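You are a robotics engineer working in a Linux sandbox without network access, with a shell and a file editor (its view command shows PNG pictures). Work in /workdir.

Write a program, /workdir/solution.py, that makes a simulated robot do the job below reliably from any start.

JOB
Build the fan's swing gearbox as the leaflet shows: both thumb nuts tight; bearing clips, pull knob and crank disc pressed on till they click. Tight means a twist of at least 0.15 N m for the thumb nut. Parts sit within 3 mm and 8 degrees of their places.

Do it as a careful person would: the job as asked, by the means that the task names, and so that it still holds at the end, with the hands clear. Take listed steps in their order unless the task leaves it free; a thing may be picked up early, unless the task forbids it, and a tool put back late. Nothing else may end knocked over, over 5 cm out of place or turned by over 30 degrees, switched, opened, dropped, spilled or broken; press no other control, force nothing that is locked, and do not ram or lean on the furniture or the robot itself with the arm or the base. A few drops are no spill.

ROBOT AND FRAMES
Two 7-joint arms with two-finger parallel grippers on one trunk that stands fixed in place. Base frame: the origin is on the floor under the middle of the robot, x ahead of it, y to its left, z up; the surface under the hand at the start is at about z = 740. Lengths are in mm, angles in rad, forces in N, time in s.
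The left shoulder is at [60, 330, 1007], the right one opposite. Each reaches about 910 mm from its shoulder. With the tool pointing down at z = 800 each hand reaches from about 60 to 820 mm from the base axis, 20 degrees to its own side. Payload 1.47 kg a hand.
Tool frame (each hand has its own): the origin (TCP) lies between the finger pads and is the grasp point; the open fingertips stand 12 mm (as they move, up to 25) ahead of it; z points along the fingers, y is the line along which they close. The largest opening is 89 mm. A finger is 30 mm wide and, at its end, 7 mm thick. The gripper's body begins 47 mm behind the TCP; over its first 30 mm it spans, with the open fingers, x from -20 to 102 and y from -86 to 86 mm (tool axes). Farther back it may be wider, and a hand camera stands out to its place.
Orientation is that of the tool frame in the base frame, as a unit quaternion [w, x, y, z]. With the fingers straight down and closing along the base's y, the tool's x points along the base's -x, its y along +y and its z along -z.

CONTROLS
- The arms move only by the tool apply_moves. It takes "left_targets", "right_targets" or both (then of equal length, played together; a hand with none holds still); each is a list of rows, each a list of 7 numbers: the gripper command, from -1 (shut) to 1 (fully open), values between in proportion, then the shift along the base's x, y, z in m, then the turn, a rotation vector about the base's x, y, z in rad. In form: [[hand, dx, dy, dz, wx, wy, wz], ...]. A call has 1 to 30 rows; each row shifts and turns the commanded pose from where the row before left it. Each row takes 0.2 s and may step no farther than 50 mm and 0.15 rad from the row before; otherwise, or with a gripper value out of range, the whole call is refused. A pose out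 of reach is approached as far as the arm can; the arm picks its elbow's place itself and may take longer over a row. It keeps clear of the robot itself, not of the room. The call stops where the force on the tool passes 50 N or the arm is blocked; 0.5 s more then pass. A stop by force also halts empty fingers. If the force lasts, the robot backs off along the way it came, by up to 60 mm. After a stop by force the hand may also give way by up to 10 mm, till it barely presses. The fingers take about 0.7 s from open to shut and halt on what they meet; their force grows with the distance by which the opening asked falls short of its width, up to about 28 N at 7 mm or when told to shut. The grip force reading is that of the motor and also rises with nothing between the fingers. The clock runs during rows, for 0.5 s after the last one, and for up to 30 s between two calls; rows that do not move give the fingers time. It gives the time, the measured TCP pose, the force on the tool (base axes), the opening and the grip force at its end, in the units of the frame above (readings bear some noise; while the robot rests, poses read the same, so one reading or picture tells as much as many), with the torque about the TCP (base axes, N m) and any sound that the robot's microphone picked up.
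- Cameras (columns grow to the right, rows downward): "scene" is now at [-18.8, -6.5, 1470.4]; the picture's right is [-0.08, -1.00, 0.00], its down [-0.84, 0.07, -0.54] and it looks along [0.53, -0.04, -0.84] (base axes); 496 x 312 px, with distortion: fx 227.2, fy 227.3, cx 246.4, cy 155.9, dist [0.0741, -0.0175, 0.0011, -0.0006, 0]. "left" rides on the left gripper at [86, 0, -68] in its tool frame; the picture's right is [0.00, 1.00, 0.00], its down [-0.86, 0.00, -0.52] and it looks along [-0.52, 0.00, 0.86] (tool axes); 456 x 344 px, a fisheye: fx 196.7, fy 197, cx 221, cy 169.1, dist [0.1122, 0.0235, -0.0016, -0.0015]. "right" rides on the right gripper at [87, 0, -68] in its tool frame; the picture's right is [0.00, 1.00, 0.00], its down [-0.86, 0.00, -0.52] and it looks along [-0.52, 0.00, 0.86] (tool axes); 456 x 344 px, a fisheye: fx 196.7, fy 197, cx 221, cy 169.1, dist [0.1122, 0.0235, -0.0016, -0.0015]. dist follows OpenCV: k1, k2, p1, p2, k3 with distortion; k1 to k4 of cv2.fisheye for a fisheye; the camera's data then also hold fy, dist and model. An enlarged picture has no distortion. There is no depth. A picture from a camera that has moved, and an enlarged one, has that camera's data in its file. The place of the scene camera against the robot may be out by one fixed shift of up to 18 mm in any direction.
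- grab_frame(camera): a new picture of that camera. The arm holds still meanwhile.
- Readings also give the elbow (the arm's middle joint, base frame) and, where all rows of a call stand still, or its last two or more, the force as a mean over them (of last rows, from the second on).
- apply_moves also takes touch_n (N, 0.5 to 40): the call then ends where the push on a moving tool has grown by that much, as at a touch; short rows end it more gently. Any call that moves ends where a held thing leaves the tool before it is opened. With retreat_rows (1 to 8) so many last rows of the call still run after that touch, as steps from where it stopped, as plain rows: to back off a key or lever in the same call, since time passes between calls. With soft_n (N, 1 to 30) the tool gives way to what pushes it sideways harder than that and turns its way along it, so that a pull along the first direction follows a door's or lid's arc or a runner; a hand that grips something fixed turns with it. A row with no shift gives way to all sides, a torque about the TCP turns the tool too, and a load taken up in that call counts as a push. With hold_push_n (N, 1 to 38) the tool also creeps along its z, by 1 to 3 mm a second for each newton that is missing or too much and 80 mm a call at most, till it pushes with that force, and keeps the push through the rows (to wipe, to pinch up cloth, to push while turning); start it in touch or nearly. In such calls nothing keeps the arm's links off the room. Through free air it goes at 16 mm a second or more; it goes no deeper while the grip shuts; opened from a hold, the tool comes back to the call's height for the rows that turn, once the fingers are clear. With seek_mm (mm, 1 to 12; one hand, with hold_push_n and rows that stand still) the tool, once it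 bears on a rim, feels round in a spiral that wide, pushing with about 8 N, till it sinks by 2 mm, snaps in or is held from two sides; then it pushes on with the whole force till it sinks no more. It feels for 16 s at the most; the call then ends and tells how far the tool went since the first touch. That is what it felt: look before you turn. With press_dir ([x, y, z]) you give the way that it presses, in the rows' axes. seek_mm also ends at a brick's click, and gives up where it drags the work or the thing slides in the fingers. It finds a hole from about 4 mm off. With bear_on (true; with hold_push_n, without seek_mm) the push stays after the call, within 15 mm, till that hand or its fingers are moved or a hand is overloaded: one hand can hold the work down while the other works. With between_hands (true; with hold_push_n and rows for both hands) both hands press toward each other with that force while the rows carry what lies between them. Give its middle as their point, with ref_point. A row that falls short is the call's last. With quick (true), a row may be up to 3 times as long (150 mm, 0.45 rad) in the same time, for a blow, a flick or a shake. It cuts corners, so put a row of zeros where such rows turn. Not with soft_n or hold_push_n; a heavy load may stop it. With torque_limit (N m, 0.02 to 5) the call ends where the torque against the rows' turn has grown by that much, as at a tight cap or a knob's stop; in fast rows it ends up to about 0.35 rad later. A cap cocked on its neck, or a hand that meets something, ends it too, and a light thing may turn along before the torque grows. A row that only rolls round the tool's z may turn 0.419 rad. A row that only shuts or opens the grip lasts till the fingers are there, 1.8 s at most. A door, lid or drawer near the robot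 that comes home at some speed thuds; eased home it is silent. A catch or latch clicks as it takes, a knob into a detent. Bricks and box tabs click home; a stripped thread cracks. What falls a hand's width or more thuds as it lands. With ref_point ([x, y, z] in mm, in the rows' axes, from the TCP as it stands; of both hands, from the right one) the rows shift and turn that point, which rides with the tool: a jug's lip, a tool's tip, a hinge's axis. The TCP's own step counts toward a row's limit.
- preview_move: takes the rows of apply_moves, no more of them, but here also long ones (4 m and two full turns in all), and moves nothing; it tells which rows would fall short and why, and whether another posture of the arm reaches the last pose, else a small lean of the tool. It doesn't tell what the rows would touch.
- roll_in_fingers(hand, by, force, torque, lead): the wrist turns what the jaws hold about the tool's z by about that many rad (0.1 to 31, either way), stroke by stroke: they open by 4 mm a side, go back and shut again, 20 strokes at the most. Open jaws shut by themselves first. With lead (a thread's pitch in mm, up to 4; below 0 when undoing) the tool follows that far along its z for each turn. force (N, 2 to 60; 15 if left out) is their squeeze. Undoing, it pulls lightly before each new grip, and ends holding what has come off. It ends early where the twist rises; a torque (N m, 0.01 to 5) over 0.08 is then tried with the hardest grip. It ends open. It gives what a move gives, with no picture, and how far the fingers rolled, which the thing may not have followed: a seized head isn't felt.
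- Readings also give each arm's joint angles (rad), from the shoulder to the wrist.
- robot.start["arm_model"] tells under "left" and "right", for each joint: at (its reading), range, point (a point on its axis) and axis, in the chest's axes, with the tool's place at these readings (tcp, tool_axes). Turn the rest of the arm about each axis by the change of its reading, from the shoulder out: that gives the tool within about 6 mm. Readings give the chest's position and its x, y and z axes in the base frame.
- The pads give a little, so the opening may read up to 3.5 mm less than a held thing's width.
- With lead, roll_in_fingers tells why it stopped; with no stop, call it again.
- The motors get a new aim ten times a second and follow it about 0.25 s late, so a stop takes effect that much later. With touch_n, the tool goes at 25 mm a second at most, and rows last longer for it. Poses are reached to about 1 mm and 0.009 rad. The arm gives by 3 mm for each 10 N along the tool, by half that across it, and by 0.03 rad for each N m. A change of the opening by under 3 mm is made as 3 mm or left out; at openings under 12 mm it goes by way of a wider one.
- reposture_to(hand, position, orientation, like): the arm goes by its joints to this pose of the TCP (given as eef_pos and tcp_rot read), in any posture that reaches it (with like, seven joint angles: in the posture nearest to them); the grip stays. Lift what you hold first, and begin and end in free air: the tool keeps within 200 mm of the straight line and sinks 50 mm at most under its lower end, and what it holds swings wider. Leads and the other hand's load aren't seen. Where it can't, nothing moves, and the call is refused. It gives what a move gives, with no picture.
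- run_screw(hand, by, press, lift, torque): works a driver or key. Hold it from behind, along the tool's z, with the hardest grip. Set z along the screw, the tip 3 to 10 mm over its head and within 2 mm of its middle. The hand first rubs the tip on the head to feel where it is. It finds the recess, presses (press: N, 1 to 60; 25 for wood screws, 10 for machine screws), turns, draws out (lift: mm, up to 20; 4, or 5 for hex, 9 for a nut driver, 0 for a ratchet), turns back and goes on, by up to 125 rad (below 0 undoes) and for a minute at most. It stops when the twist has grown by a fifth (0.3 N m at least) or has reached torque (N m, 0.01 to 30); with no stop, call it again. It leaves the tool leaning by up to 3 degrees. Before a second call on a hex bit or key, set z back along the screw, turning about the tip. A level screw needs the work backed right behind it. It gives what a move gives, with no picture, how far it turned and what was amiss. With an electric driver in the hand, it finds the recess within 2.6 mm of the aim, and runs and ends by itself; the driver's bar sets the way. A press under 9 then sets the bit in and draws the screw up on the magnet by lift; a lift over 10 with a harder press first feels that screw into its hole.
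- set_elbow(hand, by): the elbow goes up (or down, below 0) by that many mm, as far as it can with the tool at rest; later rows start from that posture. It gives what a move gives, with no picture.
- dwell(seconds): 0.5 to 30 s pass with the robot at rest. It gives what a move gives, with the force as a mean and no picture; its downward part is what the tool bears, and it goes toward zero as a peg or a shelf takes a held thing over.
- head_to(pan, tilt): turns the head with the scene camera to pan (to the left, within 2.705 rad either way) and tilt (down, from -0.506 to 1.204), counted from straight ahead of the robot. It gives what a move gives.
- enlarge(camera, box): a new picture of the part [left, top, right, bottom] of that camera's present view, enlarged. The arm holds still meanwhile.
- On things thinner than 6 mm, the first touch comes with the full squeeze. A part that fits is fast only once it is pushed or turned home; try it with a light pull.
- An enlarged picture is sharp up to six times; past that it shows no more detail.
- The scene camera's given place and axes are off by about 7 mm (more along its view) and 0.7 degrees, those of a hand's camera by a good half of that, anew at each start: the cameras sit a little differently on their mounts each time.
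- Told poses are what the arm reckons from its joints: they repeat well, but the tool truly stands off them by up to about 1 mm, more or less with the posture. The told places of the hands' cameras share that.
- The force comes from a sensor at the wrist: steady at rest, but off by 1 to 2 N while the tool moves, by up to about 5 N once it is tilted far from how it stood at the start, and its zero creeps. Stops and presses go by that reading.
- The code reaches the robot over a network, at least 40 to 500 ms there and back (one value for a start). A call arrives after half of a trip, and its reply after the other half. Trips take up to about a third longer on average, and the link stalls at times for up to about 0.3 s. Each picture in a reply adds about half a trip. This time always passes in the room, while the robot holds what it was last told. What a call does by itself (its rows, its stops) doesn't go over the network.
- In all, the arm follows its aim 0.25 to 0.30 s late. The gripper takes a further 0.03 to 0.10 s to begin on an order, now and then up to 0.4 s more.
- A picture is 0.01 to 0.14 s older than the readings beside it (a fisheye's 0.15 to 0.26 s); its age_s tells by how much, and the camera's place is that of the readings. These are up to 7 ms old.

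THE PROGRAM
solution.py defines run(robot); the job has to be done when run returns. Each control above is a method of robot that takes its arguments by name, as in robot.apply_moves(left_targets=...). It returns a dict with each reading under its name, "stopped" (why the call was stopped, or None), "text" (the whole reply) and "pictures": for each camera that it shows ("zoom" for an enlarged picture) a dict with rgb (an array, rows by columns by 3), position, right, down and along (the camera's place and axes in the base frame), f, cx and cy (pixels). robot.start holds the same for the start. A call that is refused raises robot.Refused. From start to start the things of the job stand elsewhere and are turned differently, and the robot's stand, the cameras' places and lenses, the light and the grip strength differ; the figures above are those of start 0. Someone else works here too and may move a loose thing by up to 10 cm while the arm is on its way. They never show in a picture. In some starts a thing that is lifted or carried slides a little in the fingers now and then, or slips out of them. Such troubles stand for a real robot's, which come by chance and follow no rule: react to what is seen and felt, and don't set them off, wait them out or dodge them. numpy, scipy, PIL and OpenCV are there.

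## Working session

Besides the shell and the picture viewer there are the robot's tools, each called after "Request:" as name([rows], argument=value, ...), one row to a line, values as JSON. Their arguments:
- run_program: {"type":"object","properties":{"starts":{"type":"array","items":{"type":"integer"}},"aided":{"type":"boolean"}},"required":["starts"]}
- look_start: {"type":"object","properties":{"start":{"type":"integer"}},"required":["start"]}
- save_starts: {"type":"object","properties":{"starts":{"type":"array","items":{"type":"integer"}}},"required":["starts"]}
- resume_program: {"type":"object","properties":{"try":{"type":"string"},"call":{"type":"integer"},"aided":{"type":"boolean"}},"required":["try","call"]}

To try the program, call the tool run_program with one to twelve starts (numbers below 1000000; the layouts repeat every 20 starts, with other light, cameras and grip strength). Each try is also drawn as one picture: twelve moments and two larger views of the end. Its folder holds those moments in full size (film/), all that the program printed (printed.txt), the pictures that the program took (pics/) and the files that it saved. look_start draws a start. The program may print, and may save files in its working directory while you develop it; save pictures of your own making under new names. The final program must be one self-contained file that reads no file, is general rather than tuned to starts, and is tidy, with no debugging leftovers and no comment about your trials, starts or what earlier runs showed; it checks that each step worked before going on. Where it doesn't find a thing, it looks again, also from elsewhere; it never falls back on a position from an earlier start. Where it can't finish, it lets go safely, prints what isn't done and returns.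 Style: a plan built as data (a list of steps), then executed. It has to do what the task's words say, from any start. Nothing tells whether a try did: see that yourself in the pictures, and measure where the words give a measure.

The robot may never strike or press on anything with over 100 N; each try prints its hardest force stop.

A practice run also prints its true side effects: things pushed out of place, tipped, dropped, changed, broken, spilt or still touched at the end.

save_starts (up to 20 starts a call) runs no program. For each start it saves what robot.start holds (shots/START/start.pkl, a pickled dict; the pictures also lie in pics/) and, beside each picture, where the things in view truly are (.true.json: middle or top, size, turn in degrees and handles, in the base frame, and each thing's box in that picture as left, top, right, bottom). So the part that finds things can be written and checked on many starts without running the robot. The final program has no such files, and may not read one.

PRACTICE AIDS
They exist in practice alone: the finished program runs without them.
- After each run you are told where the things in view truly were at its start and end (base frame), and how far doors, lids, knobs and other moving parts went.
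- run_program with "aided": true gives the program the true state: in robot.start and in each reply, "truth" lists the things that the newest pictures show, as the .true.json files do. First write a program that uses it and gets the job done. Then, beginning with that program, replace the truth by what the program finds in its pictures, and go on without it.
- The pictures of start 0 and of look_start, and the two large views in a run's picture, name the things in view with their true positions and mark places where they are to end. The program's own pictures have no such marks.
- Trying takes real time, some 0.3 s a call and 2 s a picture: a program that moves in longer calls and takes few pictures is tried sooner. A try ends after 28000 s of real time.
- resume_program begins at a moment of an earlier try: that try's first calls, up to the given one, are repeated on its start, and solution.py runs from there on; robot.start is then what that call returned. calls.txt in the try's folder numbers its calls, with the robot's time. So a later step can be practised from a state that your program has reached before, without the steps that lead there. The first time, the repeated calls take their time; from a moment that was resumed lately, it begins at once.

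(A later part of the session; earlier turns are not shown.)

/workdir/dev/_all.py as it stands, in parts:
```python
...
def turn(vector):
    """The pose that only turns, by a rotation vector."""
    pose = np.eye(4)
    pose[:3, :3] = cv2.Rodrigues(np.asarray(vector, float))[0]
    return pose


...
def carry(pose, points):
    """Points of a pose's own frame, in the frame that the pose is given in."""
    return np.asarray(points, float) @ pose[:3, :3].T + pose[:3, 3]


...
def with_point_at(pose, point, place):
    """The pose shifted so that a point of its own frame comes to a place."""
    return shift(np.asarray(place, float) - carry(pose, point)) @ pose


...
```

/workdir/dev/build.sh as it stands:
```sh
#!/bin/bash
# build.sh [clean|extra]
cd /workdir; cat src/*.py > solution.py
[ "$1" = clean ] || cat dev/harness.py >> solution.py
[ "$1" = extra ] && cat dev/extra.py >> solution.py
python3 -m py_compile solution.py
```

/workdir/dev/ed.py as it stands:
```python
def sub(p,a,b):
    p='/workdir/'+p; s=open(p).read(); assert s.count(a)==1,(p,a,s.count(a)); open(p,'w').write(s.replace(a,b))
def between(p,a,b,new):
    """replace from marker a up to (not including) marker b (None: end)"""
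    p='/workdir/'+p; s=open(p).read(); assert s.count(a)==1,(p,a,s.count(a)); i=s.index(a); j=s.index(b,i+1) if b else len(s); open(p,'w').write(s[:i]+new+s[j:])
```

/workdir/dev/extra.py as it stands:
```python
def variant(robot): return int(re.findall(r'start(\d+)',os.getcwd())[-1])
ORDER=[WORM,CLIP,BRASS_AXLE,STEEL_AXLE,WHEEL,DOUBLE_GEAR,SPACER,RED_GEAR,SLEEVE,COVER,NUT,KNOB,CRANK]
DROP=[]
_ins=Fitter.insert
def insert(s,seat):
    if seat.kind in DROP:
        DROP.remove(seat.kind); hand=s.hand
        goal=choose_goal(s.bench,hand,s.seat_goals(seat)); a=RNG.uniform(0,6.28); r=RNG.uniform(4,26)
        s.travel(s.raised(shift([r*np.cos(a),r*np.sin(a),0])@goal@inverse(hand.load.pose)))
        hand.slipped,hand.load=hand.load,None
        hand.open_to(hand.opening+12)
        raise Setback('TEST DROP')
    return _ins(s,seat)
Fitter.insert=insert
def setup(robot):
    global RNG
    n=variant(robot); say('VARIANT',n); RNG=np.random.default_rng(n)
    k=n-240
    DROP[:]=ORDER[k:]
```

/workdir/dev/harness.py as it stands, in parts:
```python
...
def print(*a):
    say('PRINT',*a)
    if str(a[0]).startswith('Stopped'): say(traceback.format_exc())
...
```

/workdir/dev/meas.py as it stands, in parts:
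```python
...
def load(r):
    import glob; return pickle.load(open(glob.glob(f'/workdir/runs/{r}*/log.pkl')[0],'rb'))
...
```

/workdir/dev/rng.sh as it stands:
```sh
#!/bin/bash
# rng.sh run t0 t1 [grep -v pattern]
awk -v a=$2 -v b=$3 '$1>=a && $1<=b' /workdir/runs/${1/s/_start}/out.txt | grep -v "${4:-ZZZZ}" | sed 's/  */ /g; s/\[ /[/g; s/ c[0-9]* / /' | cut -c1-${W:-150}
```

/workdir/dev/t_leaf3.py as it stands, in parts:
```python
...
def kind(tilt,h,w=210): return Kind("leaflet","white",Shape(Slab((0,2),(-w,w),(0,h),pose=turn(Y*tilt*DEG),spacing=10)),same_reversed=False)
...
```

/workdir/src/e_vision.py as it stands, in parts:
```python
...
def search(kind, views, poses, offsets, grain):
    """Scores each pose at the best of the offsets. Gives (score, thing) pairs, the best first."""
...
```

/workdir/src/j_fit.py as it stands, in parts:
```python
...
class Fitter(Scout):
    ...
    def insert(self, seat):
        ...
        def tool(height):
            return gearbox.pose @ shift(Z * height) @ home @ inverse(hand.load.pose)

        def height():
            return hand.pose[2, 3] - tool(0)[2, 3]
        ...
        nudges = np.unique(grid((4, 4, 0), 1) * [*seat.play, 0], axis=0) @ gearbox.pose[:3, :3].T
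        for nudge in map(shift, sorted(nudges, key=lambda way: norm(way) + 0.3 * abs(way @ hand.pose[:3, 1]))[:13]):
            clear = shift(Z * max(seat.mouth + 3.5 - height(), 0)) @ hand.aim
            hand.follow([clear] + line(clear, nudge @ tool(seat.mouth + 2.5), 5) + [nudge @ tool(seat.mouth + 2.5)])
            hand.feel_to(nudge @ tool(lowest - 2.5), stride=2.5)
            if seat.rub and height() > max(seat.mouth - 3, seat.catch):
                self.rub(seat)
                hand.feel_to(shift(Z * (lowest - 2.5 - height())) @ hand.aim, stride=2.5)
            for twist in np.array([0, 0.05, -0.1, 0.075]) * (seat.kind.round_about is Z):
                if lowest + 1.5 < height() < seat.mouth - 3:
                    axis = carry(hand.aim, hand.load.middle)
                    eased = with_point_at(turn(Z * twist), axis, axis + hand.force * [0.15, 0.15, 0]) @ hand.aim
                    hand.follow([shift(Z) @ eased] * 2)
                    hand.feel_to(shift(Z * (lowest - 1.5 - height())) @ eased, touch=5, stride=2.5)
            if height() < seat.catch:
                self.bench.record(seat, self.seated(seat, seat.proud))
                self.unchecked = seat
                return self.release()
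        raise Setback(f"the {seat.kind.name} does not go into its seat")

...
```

```bash
cd /workdir && python3 - <<'E'
import re,glob
res=[]
for f in sorted(glob.glob('runs/0[3-4]*_start*/out.txt')):
    on=False;n=0;ok=0;mid=0
    for l in open(f):
        if 'STEP' in l: on='cover' in l
        if on:
            n+='RUBBED' in l; ok+='MEASURE gear cover True' in l
            m=re.search(r'TOUCH part .* low (\S+)',l)
            if m and 16<float(m[1])<30.3: mid+=1
    if ok or n: res.append('%s:%d/%d'%(f.split('/')[1].replace('_start','s'),n,mid))
print(' '.join(res))
E
for s in 315 317; do t=$(grep "cover does not go" runs/046_start$s/out.txt | head -1 | awk '{print $1}'); W=120 dev/rng.sh 046s$s $((t-75)) $((t+150)) 'set_elbow\|then\|track' | cut -d' ' -f1,3-| head -42; echo; done
```

```text
030s180:0/0 030s181:0/0 030s183:0/0 030s184:0/0 031s180:0/0 031s181:0/0 031s183:0/0 031s184:0/0 032s186:0/1 032s187:0/0 032s188:0/0 032s191:0/0 032s193:13/0 032s196:0/0 032s197:2/1 032s198:0/0 032s200:0/0 032s201:0/0 032s203:0/0 032s204:0/0 033s213:0/0 033s216:0/0 033s218:0/0 036s220:2/1 036s221:0/0 036s223:0/0 036s226:0/1 036s227:2/0 036s228:0/0 036s231:0/0 036s233:0/0 036s236:0/0 036s237:0/0 036s238:0/0 037s244:1/1 037s246:2/1 037s250:0/0 039s272:0/0 039s273:1/0 039s274:0/0 039s275:0/0 039s276:0/0 039s277:0/0 039s278:0/0 039s279:4/0 039s292:0/0 039s294:0/1 039s297:0/0 039s299:0/0 040s300:0/0 040s301:0/0 040s302:0/0 040s305:0/3 040s306:0/0 040s307:4/0 040s308:0/0 040s309:0/0 040s310:0/4 040s311:0/0 046s303:0/0 046s304:0/0 046s315:12/10 046s316:0/0 046s317:13/5 046s318:0/0 046s320:0/0 046s321:0/0 046s332:0/0 046s333:0/0 046s334:0/0
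1641 feel TOUCH part [1. -1.7 46.1] low 32.5 miss [0. 0.6 21.3] F [-0.4 0. 0.1]
1652 RUBBED part [1.9 -1. 46. ] low 32.5 [-0.4 0.1 2.2]
1653 feel TOUCH part [1.7 -1.2 46. ] low 32.5 miss [0.4 -0.7 22.6] F [-0.5 0. 0.9]
1656 feel TOUCH part [-4.1 -0.8 46.1] low 32.5 miss [-0.9 0.9 21.3] F [-0.4 -0.1 0. ]
1667 RUBBED part [-2.6 -0.7 46. ] low 32.4 [-0.3 0. 3. ]
1668 feel TOUCH part [-3.2 -1. 46. ] low 32.4 miss [-0.2 -0.9 22.6] F [-0.6 -0.2 1.1]
1672 feel TOUCH part [2.4 0.8 46.1] low 32.8 miss [0.8 0.8 21.3] F [-0.5 -0.2 0.3]
1682 RUBBED part [3.5 0.9 45.9] low 32.6 [-0.7 -0.2 3.2]
1684 feel TOUCH part [3.6 0.9 46. ] low 32.7 miss [0.1 -1.2 22.5] F [-0.6 -0.2 0.9]
1687 feel TOUCH part [-3.1 -1.7 45.8] low 32.3 miss [-0.1 -0. 21. ] F [-0.4 -1.1 -0.2]
1698 RUBBED part [-3.4 -2. 46.1] low 32.6 [-0.4 -0.3 3.1]
1699 feel TOUCH part [-3.3 -2. 46.1] low 32.6 miss [-0.3 0.2 23.1] F [-0.6 -0.2 1.1]
1702 feel TOUCH part [2.5 1.6 45.9] low 32.6 miss [0. 0.7 21.1] F [-0.6 -0.2 0.4]
1714 RUBBED part [3.5 1.4 46.1] low 32.7 [-0.5 -0.2 2.6]
1715 feel TOUCH part [3.4 1.7 46.1] low 32.8 miss [0.1 -0.9 23. ] F [-0.3 -0.2 1. ]
1715 PRINT Trying to put on the cover: the gear cover does not go into its seat.
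1723 goal [371.7 -240.3 781. ] yaw 120 tilt 0 lean 0 0.0s
1733 feel free part [240.4 -115.7 38.9] low 25.3 miss [0.3 -0.2 0.6] F [-0.3 0. -0.6]
1733 load [-0.5 -0.1 -0.4] pitch -0.2 [0.89 0.92 654.58] err [0.1 0.5 -0.7]
1739 feel TOUCH part [239.4 -115.1 13.2] low -0.4 miss [0.9 0.7 2.8] F [-0.4 -0.2 -1.1]
1754 locate gear cover at [372.8 -239.9 761.4] lean 0 yaw -240.0 err [-0.2 0.1 0.4] ev [0.97 0.98 1409.78] merit 39
1754 grasp gear cover 0.52 right w59 o73 pitch -0 tip [0. 0. 11.3] tool [372.8 -239.9 780.3] yaw -60 tilt 0 0.6s
1775 feel free tips [239.4 -114.7 30.8] miss [0.1 -0.1 -0.4] F [-0.4 -0.2 -0.2]
1778 feel free tips [239.3 -114.9 14.2] miss [0. -0.1 -0.6] F [-0.5 -0.3 -0.2]
1780 opening 59.2 asked 52 N 27.3
1783 load [0.2 -0.2 0.2] pitch -0.1 [0.85 0.82 685.43] err [-0.2 0.1 0.1]
1783 goal [488.1 -0.9 794.3] yaw -90 tilt 0 lean 0 0.0s
1795 load [0.1 0.1 0.1] pitch -0.1 [0.87 0.72 685.13] err [-0.5 -0.1 -0.1]
1800 feel free part [0.8 -0.3 51.9] low 38.4 miss [-0.3 -0.8 0.2] F [-0.4 -0.1 -0.7]
1800 load [0.1 -0.4 0.1] pitch -0.2 [0.76 0.66 683.11] err [0.2 -0.2 -0.3]
1807 feel TOUCH part [0.1 0. 27.4] low 14.0 miss [0. -0.1 2.5] F [-0.8 -0.2 0.8]
1816 MEASURE gear cover True miss [0.1 0.1 0.1] ang 0.2 ev [0.86 0.93 1134.41] err [0.6 0.1 -0.5]
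1816 STEP put on the first thumb nut real 3221 cpu 255
1816 grasp thumb nut 1.10 right w22 o36 pitch -0 tip [0. 0. 4.3] tool [513.3 -194.4 777.2] yaw -180 tilt 0 1.1s
1836 feel free tips [194. 23.9 17.7] miss [0.4 -0.1 0.5] F [-0.5 0.2 -0.2]
1838 feel free tips [194.5 24.1 5.5] miss [0.7 -0.6 0.5] F [-0.3 -0.1 0. ]
1840 opening 21.7 asked 15 N 26.7
1846 load [-0. -0.1 -0. ] pitch -0.0 [0.81 0.86 138.25] err [-0.6 0.4 -0.5]
1846 goal [488.2 70.3 824.4] yaw -90 tilt 0 lean 0 0.0s
1855 load [0.4 0. 0.3] pitch -0.0 [0.83 0.84 140.18] err [-0.3 -0.4 0.1]
1861 feel free part [-70.6 -0.4 64.5] low 58.0 miss [-0.4 -0.3 0.1] F [-0.4 0. -0.3]
1861 load [-0.2 0.1 -0.1] pitch -0.0 [0.78 0.81 147.33] err [-0.2 -0.3 -0.4]

1422 RUBBED part [-1.4 -1.5 47. ] low 33.3 [0.3 0.1 3.1]
1423 feel TOUCH part [-1.4 -1.2 47. ] low 33.1 miss [0.7 -0.6 23.4] F [0.3 0.2 1.4]
1426 feel TOUCH part [1.6 1.8 47.3] low 33.8 miss [0.2 0.1 22.5] F [0.3 0.4 0.5]
1436 RUBBED part [2. 1.5 47.3] low 33.9 [0.3 0.3 3.3]
1437 feel TOUCH part [2. 1.5 47.3] low 33.8 miss [-0.3 -0.4 24. ] F [0.3 0.4 1.7]
1440 feel TOUCH part [-2.6 0.1 47.4] low 33.8 miss [0.2 -0.5 22.6] F [0.3 0.2 0.6]
1450 RUBBED part [-2.1 -0.1 47. ] low 33.4 [0.4 0.3 2.9]
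1451 feel TOUCH part [-1.9 0.2 47.1] low 33.7 miss [0.1 -0.8 23.4] F [0.4 0.3 1.1]
1454 feel TOUCH part [2. 0.7 47.3] low 33.7 miss [0.6 1.2 22.5] F [0.2 0.2 0.2]
1464 RUBBED part [3.2 -0.2 47. ] low 33.4 [0.1 0.6 3.6]
1466 feel TOUCH part [3.2 0.1 47.1] low 33.5 miss [-0.6 -1.2 23.5] F [0.3 0.5 1.5]
1468 feel TOUCH part [-3.5 1.8 47.2] low 33.7 miss [0.3 0.3 22.4] F [0.2 0.3 0.6]
1478 RUBBED part [-3. 1.7 47.2] low 33.8 [0.4 0.1 3.3]
1480 feel TOUCH part [-3.3 1.3 47.2] low 33.7 miss [-0.5 -0.2 23.9] F [0.4 0.3 1.2]
1482 feel TOUCH part [2.8 -1.2 47.1] low 33.5 miss [0.4 0.5 22.3] F [0.3 0.3 0.4]
1492 RUBBED part [4.2 -1.8 47. ] low 33.3 [0.3 1.3 3.4]
1494 feel TOUCH part [4.2 -1.7 47.1] low 33.5 miss [-0.4 -1.4 23.7] F [0.3 0.8 1.7]
1494 PRINT Trying to put on the cover: the gear cover does not go into its seat.
1497 HEARD heard: thud
1497 STOPPED apply_moves stopped in row 10 (right hand): the held thing left the tool; the commanded pose is now th
1497 PRINT Trying to make a fresh start: the gear cover slipped from the fingers.
1502 locate gear cover at [428.6 -97.1 761.4] lean 0 yaw -269.9 err [-0.4 -0.1 0.4] ev [0.71 0.63 1910.09] merit 27
1502 grasp gear cover 0.50 left w59 o73 pitch -0 tip [0. 0. 11.3] tool [428.6 -97.1 780.3] yaw 90 tilt 0 0.3s
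1530 feel free tips [-3.4 -107.4 30.4] miss [-0.3 0.8 -0.7] F [0.5 0.3 0.1]
1532 feel free tips [-3.2 -107. 14. ] miss [-0.6 0.2 -0.7] F [0.4 -0.1 0.3]
1533 opening 59.3 asked 52 N 21.7
1538 load [0.3 -0. 0.3] pitch -0.2 [0.88 0.86 705.4 ] err [-0.2 -0.7 0.4]
1538 goal [535.8 -101.7 794. ] yaw -90 tilt 0 lean 0 0.0s
1551 load [-0.1 0.1 2.7] pitch -0.1 [0.85 0.84 659.07] err [-0.1 -0.5 0.2]
1555 feel free part [-0.3 0.5 50.8] low 37.3 miss [0.5 0.3 -0.9] F [0.1 0. -0.3]
1555 load [-0.1 -0.3 -0.1] pitch 0.1 [0.87 0.83 659.3 ] err [0.1 -0.7 -0.1]
1560 feel TOUCH part [-0. 0.7 34. ] low 20.5 miss [0.7 0. 9.1] F [0.2 0.2 0.3]
1563 feel TOUCH part [0.6 0.8 34.1] low 20.6 miss [0.1 -0.6 8.9] F [-0.2 0.3 0.4]
1565 feel TOUCH part [0.3 0.7 33.8] low 20.3 miss [-0.1 0.3 8.8] F [-0.3 0. 0.3]
1567 feel TOUCH part [0.1 1. 33.9] low 20.4 miss [0.3 0.2 9. ] F [0.2 0.4 0.3]
1569 feel TOUCH part [-0.1 0.8 33.8] low 20.3 miss [-0.2 0.1 8.7] F [0.3 0.5 0.6]
1579 MEASURE gear cover True miss [-0.1 0.1 0.1] ang 0.2 ev [0.87 0.94 1120.89] err [-0.3 -0.9 -0.4]
1579 STEP put on the first thumb nut real 3033 cpu 278
1579 grasp thumb nut 1.10 right w22 o36 pitch -0 tip [0. 0. 4.3] tool [559.6 -206.4 777.2] yaw -61 tilt 0 1.1s
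1607 feel free tips [103.4 25.1 16.8] miss [0. 0.5 -0.4] F [0.4 0.4 0.1]
1609 feel free tips [103.8 24.8 4.9] miss [0.2 0.2 -0.1] F [0.2 0.3 0.2]
1610 opening 21.1 asked 15 N 16.1
```

```bash
cd /workdir && cat src/f_hand.py
```

```text
# ---------------------------------------------------------------- cameras and hands

class Camera:
    """One of the robot's cameras, with what has been learned about its mounting and its colour cast."""

    def __init__(self, robot, name):
        self.robot = robot
        self.name = name
        self.lens = robot.start["pictures"][name]
        self.correction = np.eye(4)
        self.gains = np.ones(3)

    def look(self, pose, point, size, screens=()):
        """An enlarged view, size mm wide, of a point; pose is the camera's as the robot tells it."""
        lens = self.lens
        matrix = np.array([[lens["f"], 0, lens["cx"]], [0, lens["fy"], lens["cy"]], [0, 0, 1]])
        rim = carry(inverse(pose @ self.correction), point) + size / 2 * np.array([-X, -Y, X, Y])
        project = cv2.fisheye.projectPoints if lens["model"] == "fisheye" else cv2.projectPoints
        pixels = project(rim[None], 0 * X, 0 * X, matrix, np.array(lens["dist"], float))[0].reshape(4, 2)
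        limits = np.array(lens["rgb"].shape[1::-1])
        first = np.clip(pixels.min(0), 0, limits - 30)
        box = np.r_[first, np.clip(pixels.max(0), first + 30, limits)].tolist()
        picture = self.robot.enlarge(camera=self.name, box=box)["pictures"]["zoom"]
        return View(picture, self.correction, self.gains, screens)

    def balance(self, view):
        """Takes out the colour cast, by the board's blue in a view."""
        blue = view.rgb[(view.rgb[..., 2] > 1.15 * view.rgb[..., 0]) & (view.rgb[..., 1] > 50)]
        if len(blue) > 2000:
            self.gains = self.gains * BOARD_BLUE / np.median(blue / blue[:, 1:2], 0)


def line(start, end, stride, sweep=None):
    """Poses from start (left out) to end, in a straight line; sweep is the turn about the vertical."""
    if sweep is None:
        sweep = wrap(yaw_of(end) - yaw_of(start))
    lean = rotvec(inverse(start) @ turn(-Z * sweep) @ end)
    way = end[:3, 3] - start[:3, 3]
    count = 1 + int(max(norm(way) / stride, (abs(sweep) + norm(lean)) / 0.145))
    return [with_point_at(turn(Z * sweep * s) @ start @ turn(lean * s), 0 * X, start[:3, 3] + way * s)
            for s in np.arange(1, count + 1) / count]


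def gap_between(a, b):
    """How far apart two tool poses are, a turn counted as the way of a point 50 mm off."""
    return max(norm(a[:3, 3] - b[:3, 3]), 50 * norm(rotvec(inverse(a) @ b)))


class Hand:
    """Moves one hand and keeps its latest readings. load is what it holds, in the tool's frame."""

    def __init__(self, robot, side, sounds):
        self.robot = robot
        self.side = side
        self.sense = MIRROR[side][1, 1]
        self.shoulder = carry(MIRROR[side], SHOULDER)
        self.parking = MIRROR[side] @ shift([380, -560, 1020]) @ attitude(1.2) @ MIRROR[side]
        self.sounds = sounds
        self.note(robot.start)
        self.aim = self.pose
        self.grip = self.opening
        self.load = self.slipped = None
        self.missed = []
        self.camera = Camera(robot, side)
        self.mount = inverse(self.pose) @ camera_pose(self.camera.lens)

    def note(self, reply):
        def reading(name):
            return np.array(reply[f"{self.side}_{name}"], float)
        self.pose = shift(reading("eef_pos")) @ turn(Rotation.from_quat(np.roll(reading("tcp_rot"), -1)).as_rotvec())
        self.opening = float(reading("opening"))
        self.force = reading("ft_force")
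        self.torque = reading("ft_torque")
        self.joints = reading("joint angles")
        self.sounds += [row for row in reply["text"].splitlines() if row.startswith("heard")]
        return reply

    def look(self, point, size, screens=()):
        fingers = Thing(Kind("fingers", "black", finger_shape(round(self.opening, 1))), self.pose)
        return self.camera.look(self.pose @ self.mount, point, size, [fingers, *screens])

    def load_hides(self, points):
        """Whether the load is in the way of the camera's sight of points in the tool's frame."""
        return self.load and self.load.hides(points, self.mount[:3, 3]).any()

    def follow(self, path, **options):
        """Moves through the poses, one row each. Returns why it was stopped, or None."""
        for first in range(0, len(path), 30):
            poses = [self.aim] + path[first:first + 30]
            grip = np.clip(2 * self.grip / FULL_OPENING - 1, -1, 1)
            rows = [np.r_[grip, (b[:3, 3] - a[:3, 3]) / 1000, rotvec(b @ inverse(a))].tolist()
                    for a, b in zip(poses, poses[1:])]
            stopped = self.note(self.robot.apply_moves(**{f"{self.side}_targets": rows}, **options))["stopped"]
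            self.aim = self.pose if stopped else poses[-1]
            if self.load and self.opening < self.grip + 1.5:
                self.slipped, self.load = self.load, None
                raise Setback(f"the {self.slipped.kind.name} slipped from the fingers")
            if stopped:
                return stopped
        return None

    def open_to(self, opening):
        if abs(opening - self.grip) > 0.3:
            self.grip = opening
            self.follow([self.aim] * 2)

    def move(self, path):
        """Moves through free air. True if the tool ends where it should."""
        goal = path[-1]
        for attempt in range(4):
            stopped = self.follow(path + [goal])
            if stopped:
                raise Setback(f"the {self.side} hand was stopped: {stopped}")
            miss = gap_between(self.pose, goal)
            if miss < 0.9 + 0.5 * attempt:
                return True
            if miss > 4:
                self.raise_elbow()
            elif attempt == 0:
                self.follow([goal] * 2)
            self.aim = self.pose
            path = line(self.aim, goal, 20)
        return False

    def raise_elbow(self):
        self.note(self.robot.set_elbow(hand=self.side, by=200))
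        self.aim = self.pose

    def straighten(self):
        """Brings an elbow that has drifted aside back up. False if an empty arm's shoulder stays twisted round."""
        goal = self.aim
        if abs(self.joints[2]) > 0.6:
            self.raise_elbow()
            self.move(line(self.aim, goal, 20))
        return self.load or abs(self.joints[2]) < 1.5

    def untangle(self):
        """Unwinds the wrist, takes the hand high up, and there brings the arm into an easy posture by its joints."""
        easy = with_point_at(self.parking, 0 * X, self.parking[:3, 3] * [1, 0.5, 1] + Z * 40)
        level = upright(self.aim, self.aim[2, 3] + 30) @ turn(-Z * 0.4 * self.sense * self.joints[6])
        for stop in (level, upright(level, easy[2, 3]), with_point_at(level, 0 * X, easy[:3, 3])):
            self.follow(line(self.aim, stop, 30) + [stop])
            self.aim = self.pose
        orientation = np.roll(Rotation.from_matrix(easy[:3, :3]).as_quat(), 1)
        self.note(self.robot.reposture_to(hand=self.side, position=easy[:3, 3].tolist(),
                                          orientation=orientation.tolist(), like=EASY_JOINTS))
        self.aim = self.pose

    def strain(self, pose):
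        """How hard a tool pose is for the arm; the more so over or under one that it did not get to."""
        near = [gap_between(shift(Z * (missed[2, 3] - pose[2, 3])) @ pose, missed) < 25 for missed in self.missed]
        return posture(self.side, pose)[0] + 8 * sum(near)

    def feel_to(self, goal, touch=3.0, stride=4.0):
        """Moves slowly in a straight line till it touches something. True if it did."""
        touched = self.follow(line(self.aim, goal, stride), touch_n=touch) is not None
        if not touched and gap_between(self.pose, goal) > 5:
            self.fall_short(goal)
        return touched

    def spin(self, by, lead):
        """Turns what is between the fingers, stroke by stroke. Returns why it was stopped, or None."""
        stopped = self.note(self.robot.roll_in_fingers(hand=self.side, by=float(by), force=20, lead=lead))["stopped"]
        self.aim, self.grip = self.pose, self.opening
        return stopped

    def wring(self, twist):
        """One slow stroke to the right with the hardest grip; once that gets hard, it goes on in small steps till the
        twist (N m) is borne. The readings jitter, so the third greatest counts as what is borne; it is returned."""
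        back = self.sense * self.joints[6] + 0.75
        self.move(line(self.aim, self.aim @ turn(-Z * back), 5, back))
        start, opening, idle, felt = self.aim, self.grip, self.torque[2], [0.0] * 3
        self.open_to(0)
        if self.follow([start @ turn(Z * 0.05 * row) for row in range(30)], torque_limit=twist / 2):
            while sorted(felt)[-3] < twist and len(felt) < 25:
                self.follow([self.aim @ turn(Z * 0.025)] * 3)
                felt.append(self.torque[2] - idle)
        self.open_to(opening)
        self.follow([with_point_at(self.aim, 0 * X, start[:3, 3])])
        return sorted(felt)[-3]

    def fall_short(self, goal):
        self.aim = self.pose
        self.missed.append(goal)
        raise Setback(f"the {self.side} hand does not get to its goal")

    def sweep_to(self, goal):
        """The turn about the vertical that leads to the goal without winding up the wrist."""
        swing_round = wrap(heading(goal[:3, 3] - self.shoulder) - heading(self.pose[:3, 3] - self.shoulder))
        likely = swing_round + self.sense * (self.joints[6] - posture(self.side, goal)[1])
        return likely + wrap(yaw_of(goal) - yaw_of(self.aim) - likely)
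```

```bash
cd /workdir && python3 - <<'E'
exec(open('/workdir/dev/ed.py').read())
sub('src/j_fit.py','''            for twist in np.array([0, 0.05, -0.1, 0.075]) * (seat.kind.round_about is Z):
                if lowest + 1.5 < height() < seat.mouth - 3:
                    axis = carry(hand.aim, hand.load.middle)
                    eased = with_point_at(turn(Z * twist), axis, axis + hand.force * [0.15, 0.15, 0]) @ hand.aim
''','''            for twist, centring in ((0, 0), (0.05, 0.5), (-0.1, 1), (0.075, 0)):
                if lowest + 1.5 < height() < seat.mouth - 2.2:
                    axis = carry(hand.aim, hand.load.middle)
                    aside = (0.15 * hand.force + centring * (tool(0) - hand.aim)[:3, 3]) * [1, 1, 0]
                    eased = with_point_at(turn(Z * twist * (seat.kind.round_about is Z)), axis, axis + aside) @ hand.aim
''')
E
t=$(grep "did not shut" runs/046_start316/out.txt | head -1 | awk '{print $1}'); W=170 dev/rng.sh 046s316 $((t-30)) $((t+60)) 'set_elbow\|then' | head -30; awk 'length>120' src/*.py; cat src/h_plan.py
```

```text
 442 v70 track measure gearbox at [537.3 50.6 774. ] lean 0 yaw -90.0 err [0.3 -0.4 0. ] ev [0.71 0.96 2842.4 ] moved [0.69 -0.54 -0.38]
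 442 v70 track measure gearbox at [537.3 50.7 774.1] lean 0 yaw -90.0 err [0.3 -0.3 0.1] ev [0.68 0.96 3091.87] moved [0.68 -0.53 -0.36]
 442 v70 MEASURE steel worm True miss [-0.5 -0.3 0.3] ang 2.3 ev [0.43 -0.03 295.2 ] err [0. 0.6 -0.6]
 442 v70 STEP put on the first bearing clip real 874 cpu 118
 442 v70 grasp bearing clip 4.47 left w19 o33 pitch -30 tip [-11.4 0. 2.6] tool [471.4 280.6 776.2] yaw -73 tilt 60 2.9s
 458 v71 track glance bearing clip at [466.4 297.9 752.3] lean 90 yaw -73.0 err [0.4 -0.1 0.3] ev [0.74 0.91 125.02] moved [0.32 -0.24 0. ]
 465 v71 feel free tips [-250.6 -71.7 25.9] miss [-0. 0.7 0.6] F [0.8 0.2 0. ]
 465 v72 track glance bearing clip at [466.2 298. 752.3] lean 90 yaw -73.1 err [27.2 -31. 0.3] ev [0.73 0.67 119.99] moved [-0.14 0.08 0. ]
 466 v72 feel free tips [-250.4 -72.2 16.4] miss [-0.4 0.4 0.6] F [0.8 0.2 0.1]
 469 v72 PRINT Trying to put on the first bearing clip: the fingers did not shut on the bearing clip.
 477 v73 track review yellow double gear at [356. 261.6 759.9] lean 0 yaw 0.0 err [-0. 0.6 -0.1] ev [0.68 0.91 299.44] moved [0.07 0.47 0. ]
 477 v73 track review white worm wheel at [490.5 421.4 756.5] lean 0 yaw -140.2 err [0.5 0.4 0.5] ev [0.77 0.74 325.13] moved [0.8 0.72 0. ]
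 477 v73 track review short brass axle at [611.8 221.2 765. ] lean 0 yaw -90.7 err [-0.2 0.2 0. ] ev [0.54 0.66 84.15] moved [-0.26 0.26 0. ]
 477 v73 track review long steel axle at [612.3 265. 775. ] lean 0 yaw -260.9 err [0.3 0. 0. ] ev [0.54 0.49 106.08] moved [0.24 -0.12 0. ]
 477 v73 track review gear spacer at [391.6 89.7 756.4] lean 0 yaw -0.0 err [-0.4 0.7 0.4] ev [0.74 0.8 125.2 ] moved [-0.15 0.78 0. ]
 482 v75 locate bearing clip at [404.8 368. 752.3] lean 90 yaw -258.4 err [-0.2 -0. 0.3] ev [0.75 0.93 258.1 ] merit 12.5 OK 17.5s
 482 v75 grasp bearing clip 4.59 left w19 o33 pitch -30 tip [-11.4 0. 2.6] tool [408.5 349.9 776.2] yaw -78 tilt 60 0.4s
 490 v76 track glance bearing clip at [404.9 367.6 752.3] lean 90 yaw -77.8 err [-0.1 -0.4 0.3] ev [0.75 0.89 124.75] moved [0.14 -0.36 0. ]
 499 v76 feel free tips [-319.4 -133.4 24.5] miss [-0.4 -0.2 -0.9] F [1. 0.2 0.2]
 499 v77 track glance bearing clip at [404.8 367.9 752.3] lean 90 yaw -78.3 err [-0.2 -0.1 0.3] ev [0.75 0.68 120.28] moved [-0.13 0.29 0. ]
 500 v77 feel free tips [-319.6 -133.4 15.2] miss [-0.3 -0.4 -0.7] F [0.9 0.3 -0.3]
 502 v77 opening 18.4 asked 11.6 N 22.5
 507 v78 load [-0.1 -0. -0.1] pitch 0.0 [0.85 0.61 100.85] err [-0.4 -0.7 0.2]
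 507 v78 goal [579.7 97.1 787.9] yaw 180 tilt -30 lean 0 0.0s
 515 v79 track glance gearbox at [536.9 50.7 774.5] lean 0 yaw -90.1 err ? ev [0.76 0.99 2293.27] moved [-0.39 0.07 -0.01]
 521 v80 load [0.2 0. 0.2] pitch -0.0 [0.8 0.92 103.94] err [-0.6 0.1 0.4]
 525 v80 feel free part [-46. 18.5 29.4] low 23.5 miss [-0.4 -0.5 -0.3] F [0.2 1. 0.2]
 525 v81 track glance gearbox at [536.7 50.5 774.6] lean 0 yaw -90.0 err [-0.3 -0.5 0.6] ev [0.64 0.6 1638.49] moved [-0.19 -0.25 0.12]
 525 v82 load [-0.2 -0. -0.2] pitch 0.0 [0.74 0.74 101.51] err [-0.5 -0.3 0.6]
 529 v82 feel TOUCH part [-45.9 18.7 25.1] low 19.2 miss [-0.3 -0.6 6.5] F [0.1 0.4 0.7]
# ---------------------------------------------------------------- choosing grips

COST_LIMIT = 22.0
RELEASE_GAP = 5.0


@dataclass
class Grasp:
    """A way to pick a part up: the part's pose as it is taken to be, and the tool's pose in the part's frame."""
    cost: float = COST_LIMIT
    hand: Hand = None
    part: np.ndarray = None
    hold: np.ndarray = None
    width: float = 0.0
    opening: float = 0.0


@lru_cache(maxsize=None)
def pad_holds(width, zs, half_x, pitch):
    """Tool poses, pitched about the closing line, whose pads bear on a patch of a part, and how poorly they do."""
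    patch = np.array(list(itertools.product(np.linspace(-half_x, half_x, 9), [0], np.linspace(*zs, 15))))
    tool = shift(patch.mean(0)) @ attitude(0, pitch)
    tips = grid((12, 0, 14), 1) * [1.5, 0, 1]
    x, _, z = np.moveaxis(carry(inverse(tool), patch) - tips[:, None], -1, 0)
    inside = 4.9 - corner_distance(np.abs(x) - 10.9, z + 4.9)
    weights = ramp(inside, 0, 1.5) + 1e-9
    weights /= weights.sum(1, keepdims=True)
    length = np.sqrt(12 * np.abs(weights @ np.square(patch).sum(1) - np.square(weights @ patch).sum(1)))
    depth = inside.max(1)
    firm = (depth > 1.5) & (length > 2.2)
    holds = np.array([tool @ shift(tip - Z * tip_reach(width)) for tip in tips[firm]])
    return holds, 5 / length[firm] + 4 / depth[firm] + np.square(tips[firm] / [20, 1, 30]).sum(1)


@lru_cache(maxsize=None)
def working_balls(width, opening):
    """The room that the hand needs to shut from an opening to a width."""
    shut, wide = hand_balls(width), hand_balls(opening)
    return np.r_[shut[shut[:, 3] == 0], wide + np.outer(wide[:, 3] > 0, [0, 0, 0, 3])]


def leaning_cost(tools):
    tilt, roll = tilt_of(tools) / DEG, np.arcsin(np.minimum(np.abs(tools[..., 2, 1]), 1)) / DEG
    return np.where((tilt > -33) & (tilt < 62) & (roll < 35), (tilt / 45) ** 2 + (roll / 12) ** 2, np.inf)


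def rate_holds(bench, hand, targets, holds, costs, balls, limit, slack, without=None):
    """For each hold, its cost with the part at the best of the targets, and that target's pose.

    targets is a pair of poses and their own costs.
    Holds that cost over the limit, or slack more than the best, get inf.
    """
    poses, rough = targets[0], targets[1] + leaning_cost(targets[0] @ holds[0])
    best, chosen = np.full(len(holds), np.inf), np.zeros(len(holds), int)
    for index in np.argsort(rough):
        bar = np.minimum(best, min(limit, best.min() + slack)) - 0.05
        if (costs + rough[index] >= bar).all():
            break
        total = costs + rough[index] + 0.6 * hand.strain(poses[index] @ holds[costs.argmin()])
        hopeful = np.flatnonzero(total < bar)
        gaps = bench.clearance(balls, poses[index] @ holds[hopeful], without)
        total = total[hopeful] + 2 / np.maximum(gaps, 1e-3) - 0.5
        better = (total < bar[hopeful]) & (gaps > 0.3)
        best[hopeful[better]], chosen[hopeful[better]] = total[better], index
    return best, poses[chosen]


def choose_grasp(bench, hands, thing, goals, failed, limit=COST_LIMIT):
    """The best way to pick a thing up so that it can be put at one of the goals; failed lists tool poses to shun."""
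    starts = thing.kind.equivalents(thing.pose)
    families = []
    for grip, pitch in itertools.product(thing.kind.grips, np.arange(-180, 180, 7.5) * DEG):
        holds, costs = pad_holds(grip.width, grip.zs, grip.half_x, pitch)
        hold = grip.frame @ holds[costs.argmin()]
        shunned = np.array([sum(2.5 * (gap_between(tool, other) < 20) for other in failed) for tool in starts @ hold])
        bound = costs.min() + leaning_cost(starts @ hold).min() + (goals[1] + leaning_cost(goals[0] @ hold)).min()
        families += [(bound + extra, grip, grip.width + gap, holds, costs + extra, shunned)
                     for gap, extra in ((14, 0), (7, 1))]
    best = Grasp(limit)
    for bound, grip, opening, holds, costs, shunned in sorted(families, key=lambda family: family[0]):
        holds = grip.frame @ holds
        for hand in hands if bound < best.cost - 0.6 else ():
            picked, parts = rate_holds(bench, hand, (starts, shunned), holds, costs,
                                       working_balls(grip.width, opening), best.cost, 5, thing)
            placed, _ = rate_holds(bench, hand, goals, holds, picked,
                                   working_balls(grip.width, grip.width + RELEASE_GAP), best.cost, 0, thing)
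            index = placed.argmin()
            if placed[index] < best.cost:
                best = Grasp(placed[index], hand, parts[index], holds[index], grip.width, opening)
    return best


def choose_goal(bench, hand, goals):
    """The goal that a hand gets its load to most easily; it may have to let go a little above it."""
    balls = working_balls(round(hand.opening), round(hand.opening) + RELEASE_GAP)
    for lift in (0, 1.5, 3):
        cost, poses = rate_holds(bench, hand, (shift(Z * lift) @ goals[0], goals[1]),
                                 inverse(hand.load.pose)[None], np.zeros(1), balls, COST_LIMIT, 0)
        if cost[0] < COST_LIMIT:
            return shift(-Z * lift) @ poses[0]
    raise Setback(f"the {hand.load.kind.name} cannot be put there as it is held")


def resting_goals(bench, kind, place):
    """Poses on free spots of the board from which a part settles upright or, at a cost, on its side or head."""
    poses, costs = [], []
    for spot, up in itertools.product(bench.free_spots(place, kind.shape.reach + 60), kind.ups):
        thing = Thing(kind, turn(Y * np.pi) if up[2] < 0 else swing(up, Z)).set_at(0 * X)
        feet = thing.points[thing.points[:, 2] < 0.3]
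        tipping = [(np.cross(Z, way), np.arctan2((feet @ way).max(), thing.middle[2])) for way in (X, -X, Y, -Y)]
        unsteady = max(angle for _, angle in tipping) < 15 * DEG
        leans = [(0, thing)] + [(2 * share, thing.turned(turn(axis * angle * share)).set_at(0 * X))
                                for axis, angle in tipping if angle > 15 * DEG for share in (0.25, 0.5)]
        for there in shift(spot) @ SPINS:
            onward = 15 * unsteady if up is Z else 8 - 4 * up[2] + min(3, strain_to_right(kind, there @ thing.pose))
            poses += [there @ leaning.pose for _, leaning in leans]
            costs += [onward + cost for cost, _ in leans]
    ends = kind.symmetries if kind.round_about is not Z else kind.symmetries[::1 + kind.same_inverted]
    return np.concatenate([np.array(poses) @ end for end in ends]), np.tile(costs, len(ends))


def strain_to_right(kind, pose):
    """How hard it is for either arm to take a lying part so that it can stand it up."""
    tools = [pose @ same @ grip.frame @ attitude(0, 67 * DEG)
             for same in kind.symmetries for grip in kind.grips if grip.frame[2, 2] > 0.9]
    return min([posture(side, tool)[0] for tool in tools if leaning_cost(tool) < 1 for side in MIRROR], default=np.inf)
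```

```bash
cd /workdir && dev/build.sh && python3 -c "import ast;ast.parse(open('solution.py').read())" && rm -rf bak/src_047 && cp -r src bak/src_047; df -h /workdir | tail -1
```

```text
/dev/vda        252G  7.9G   74G  10% /
```

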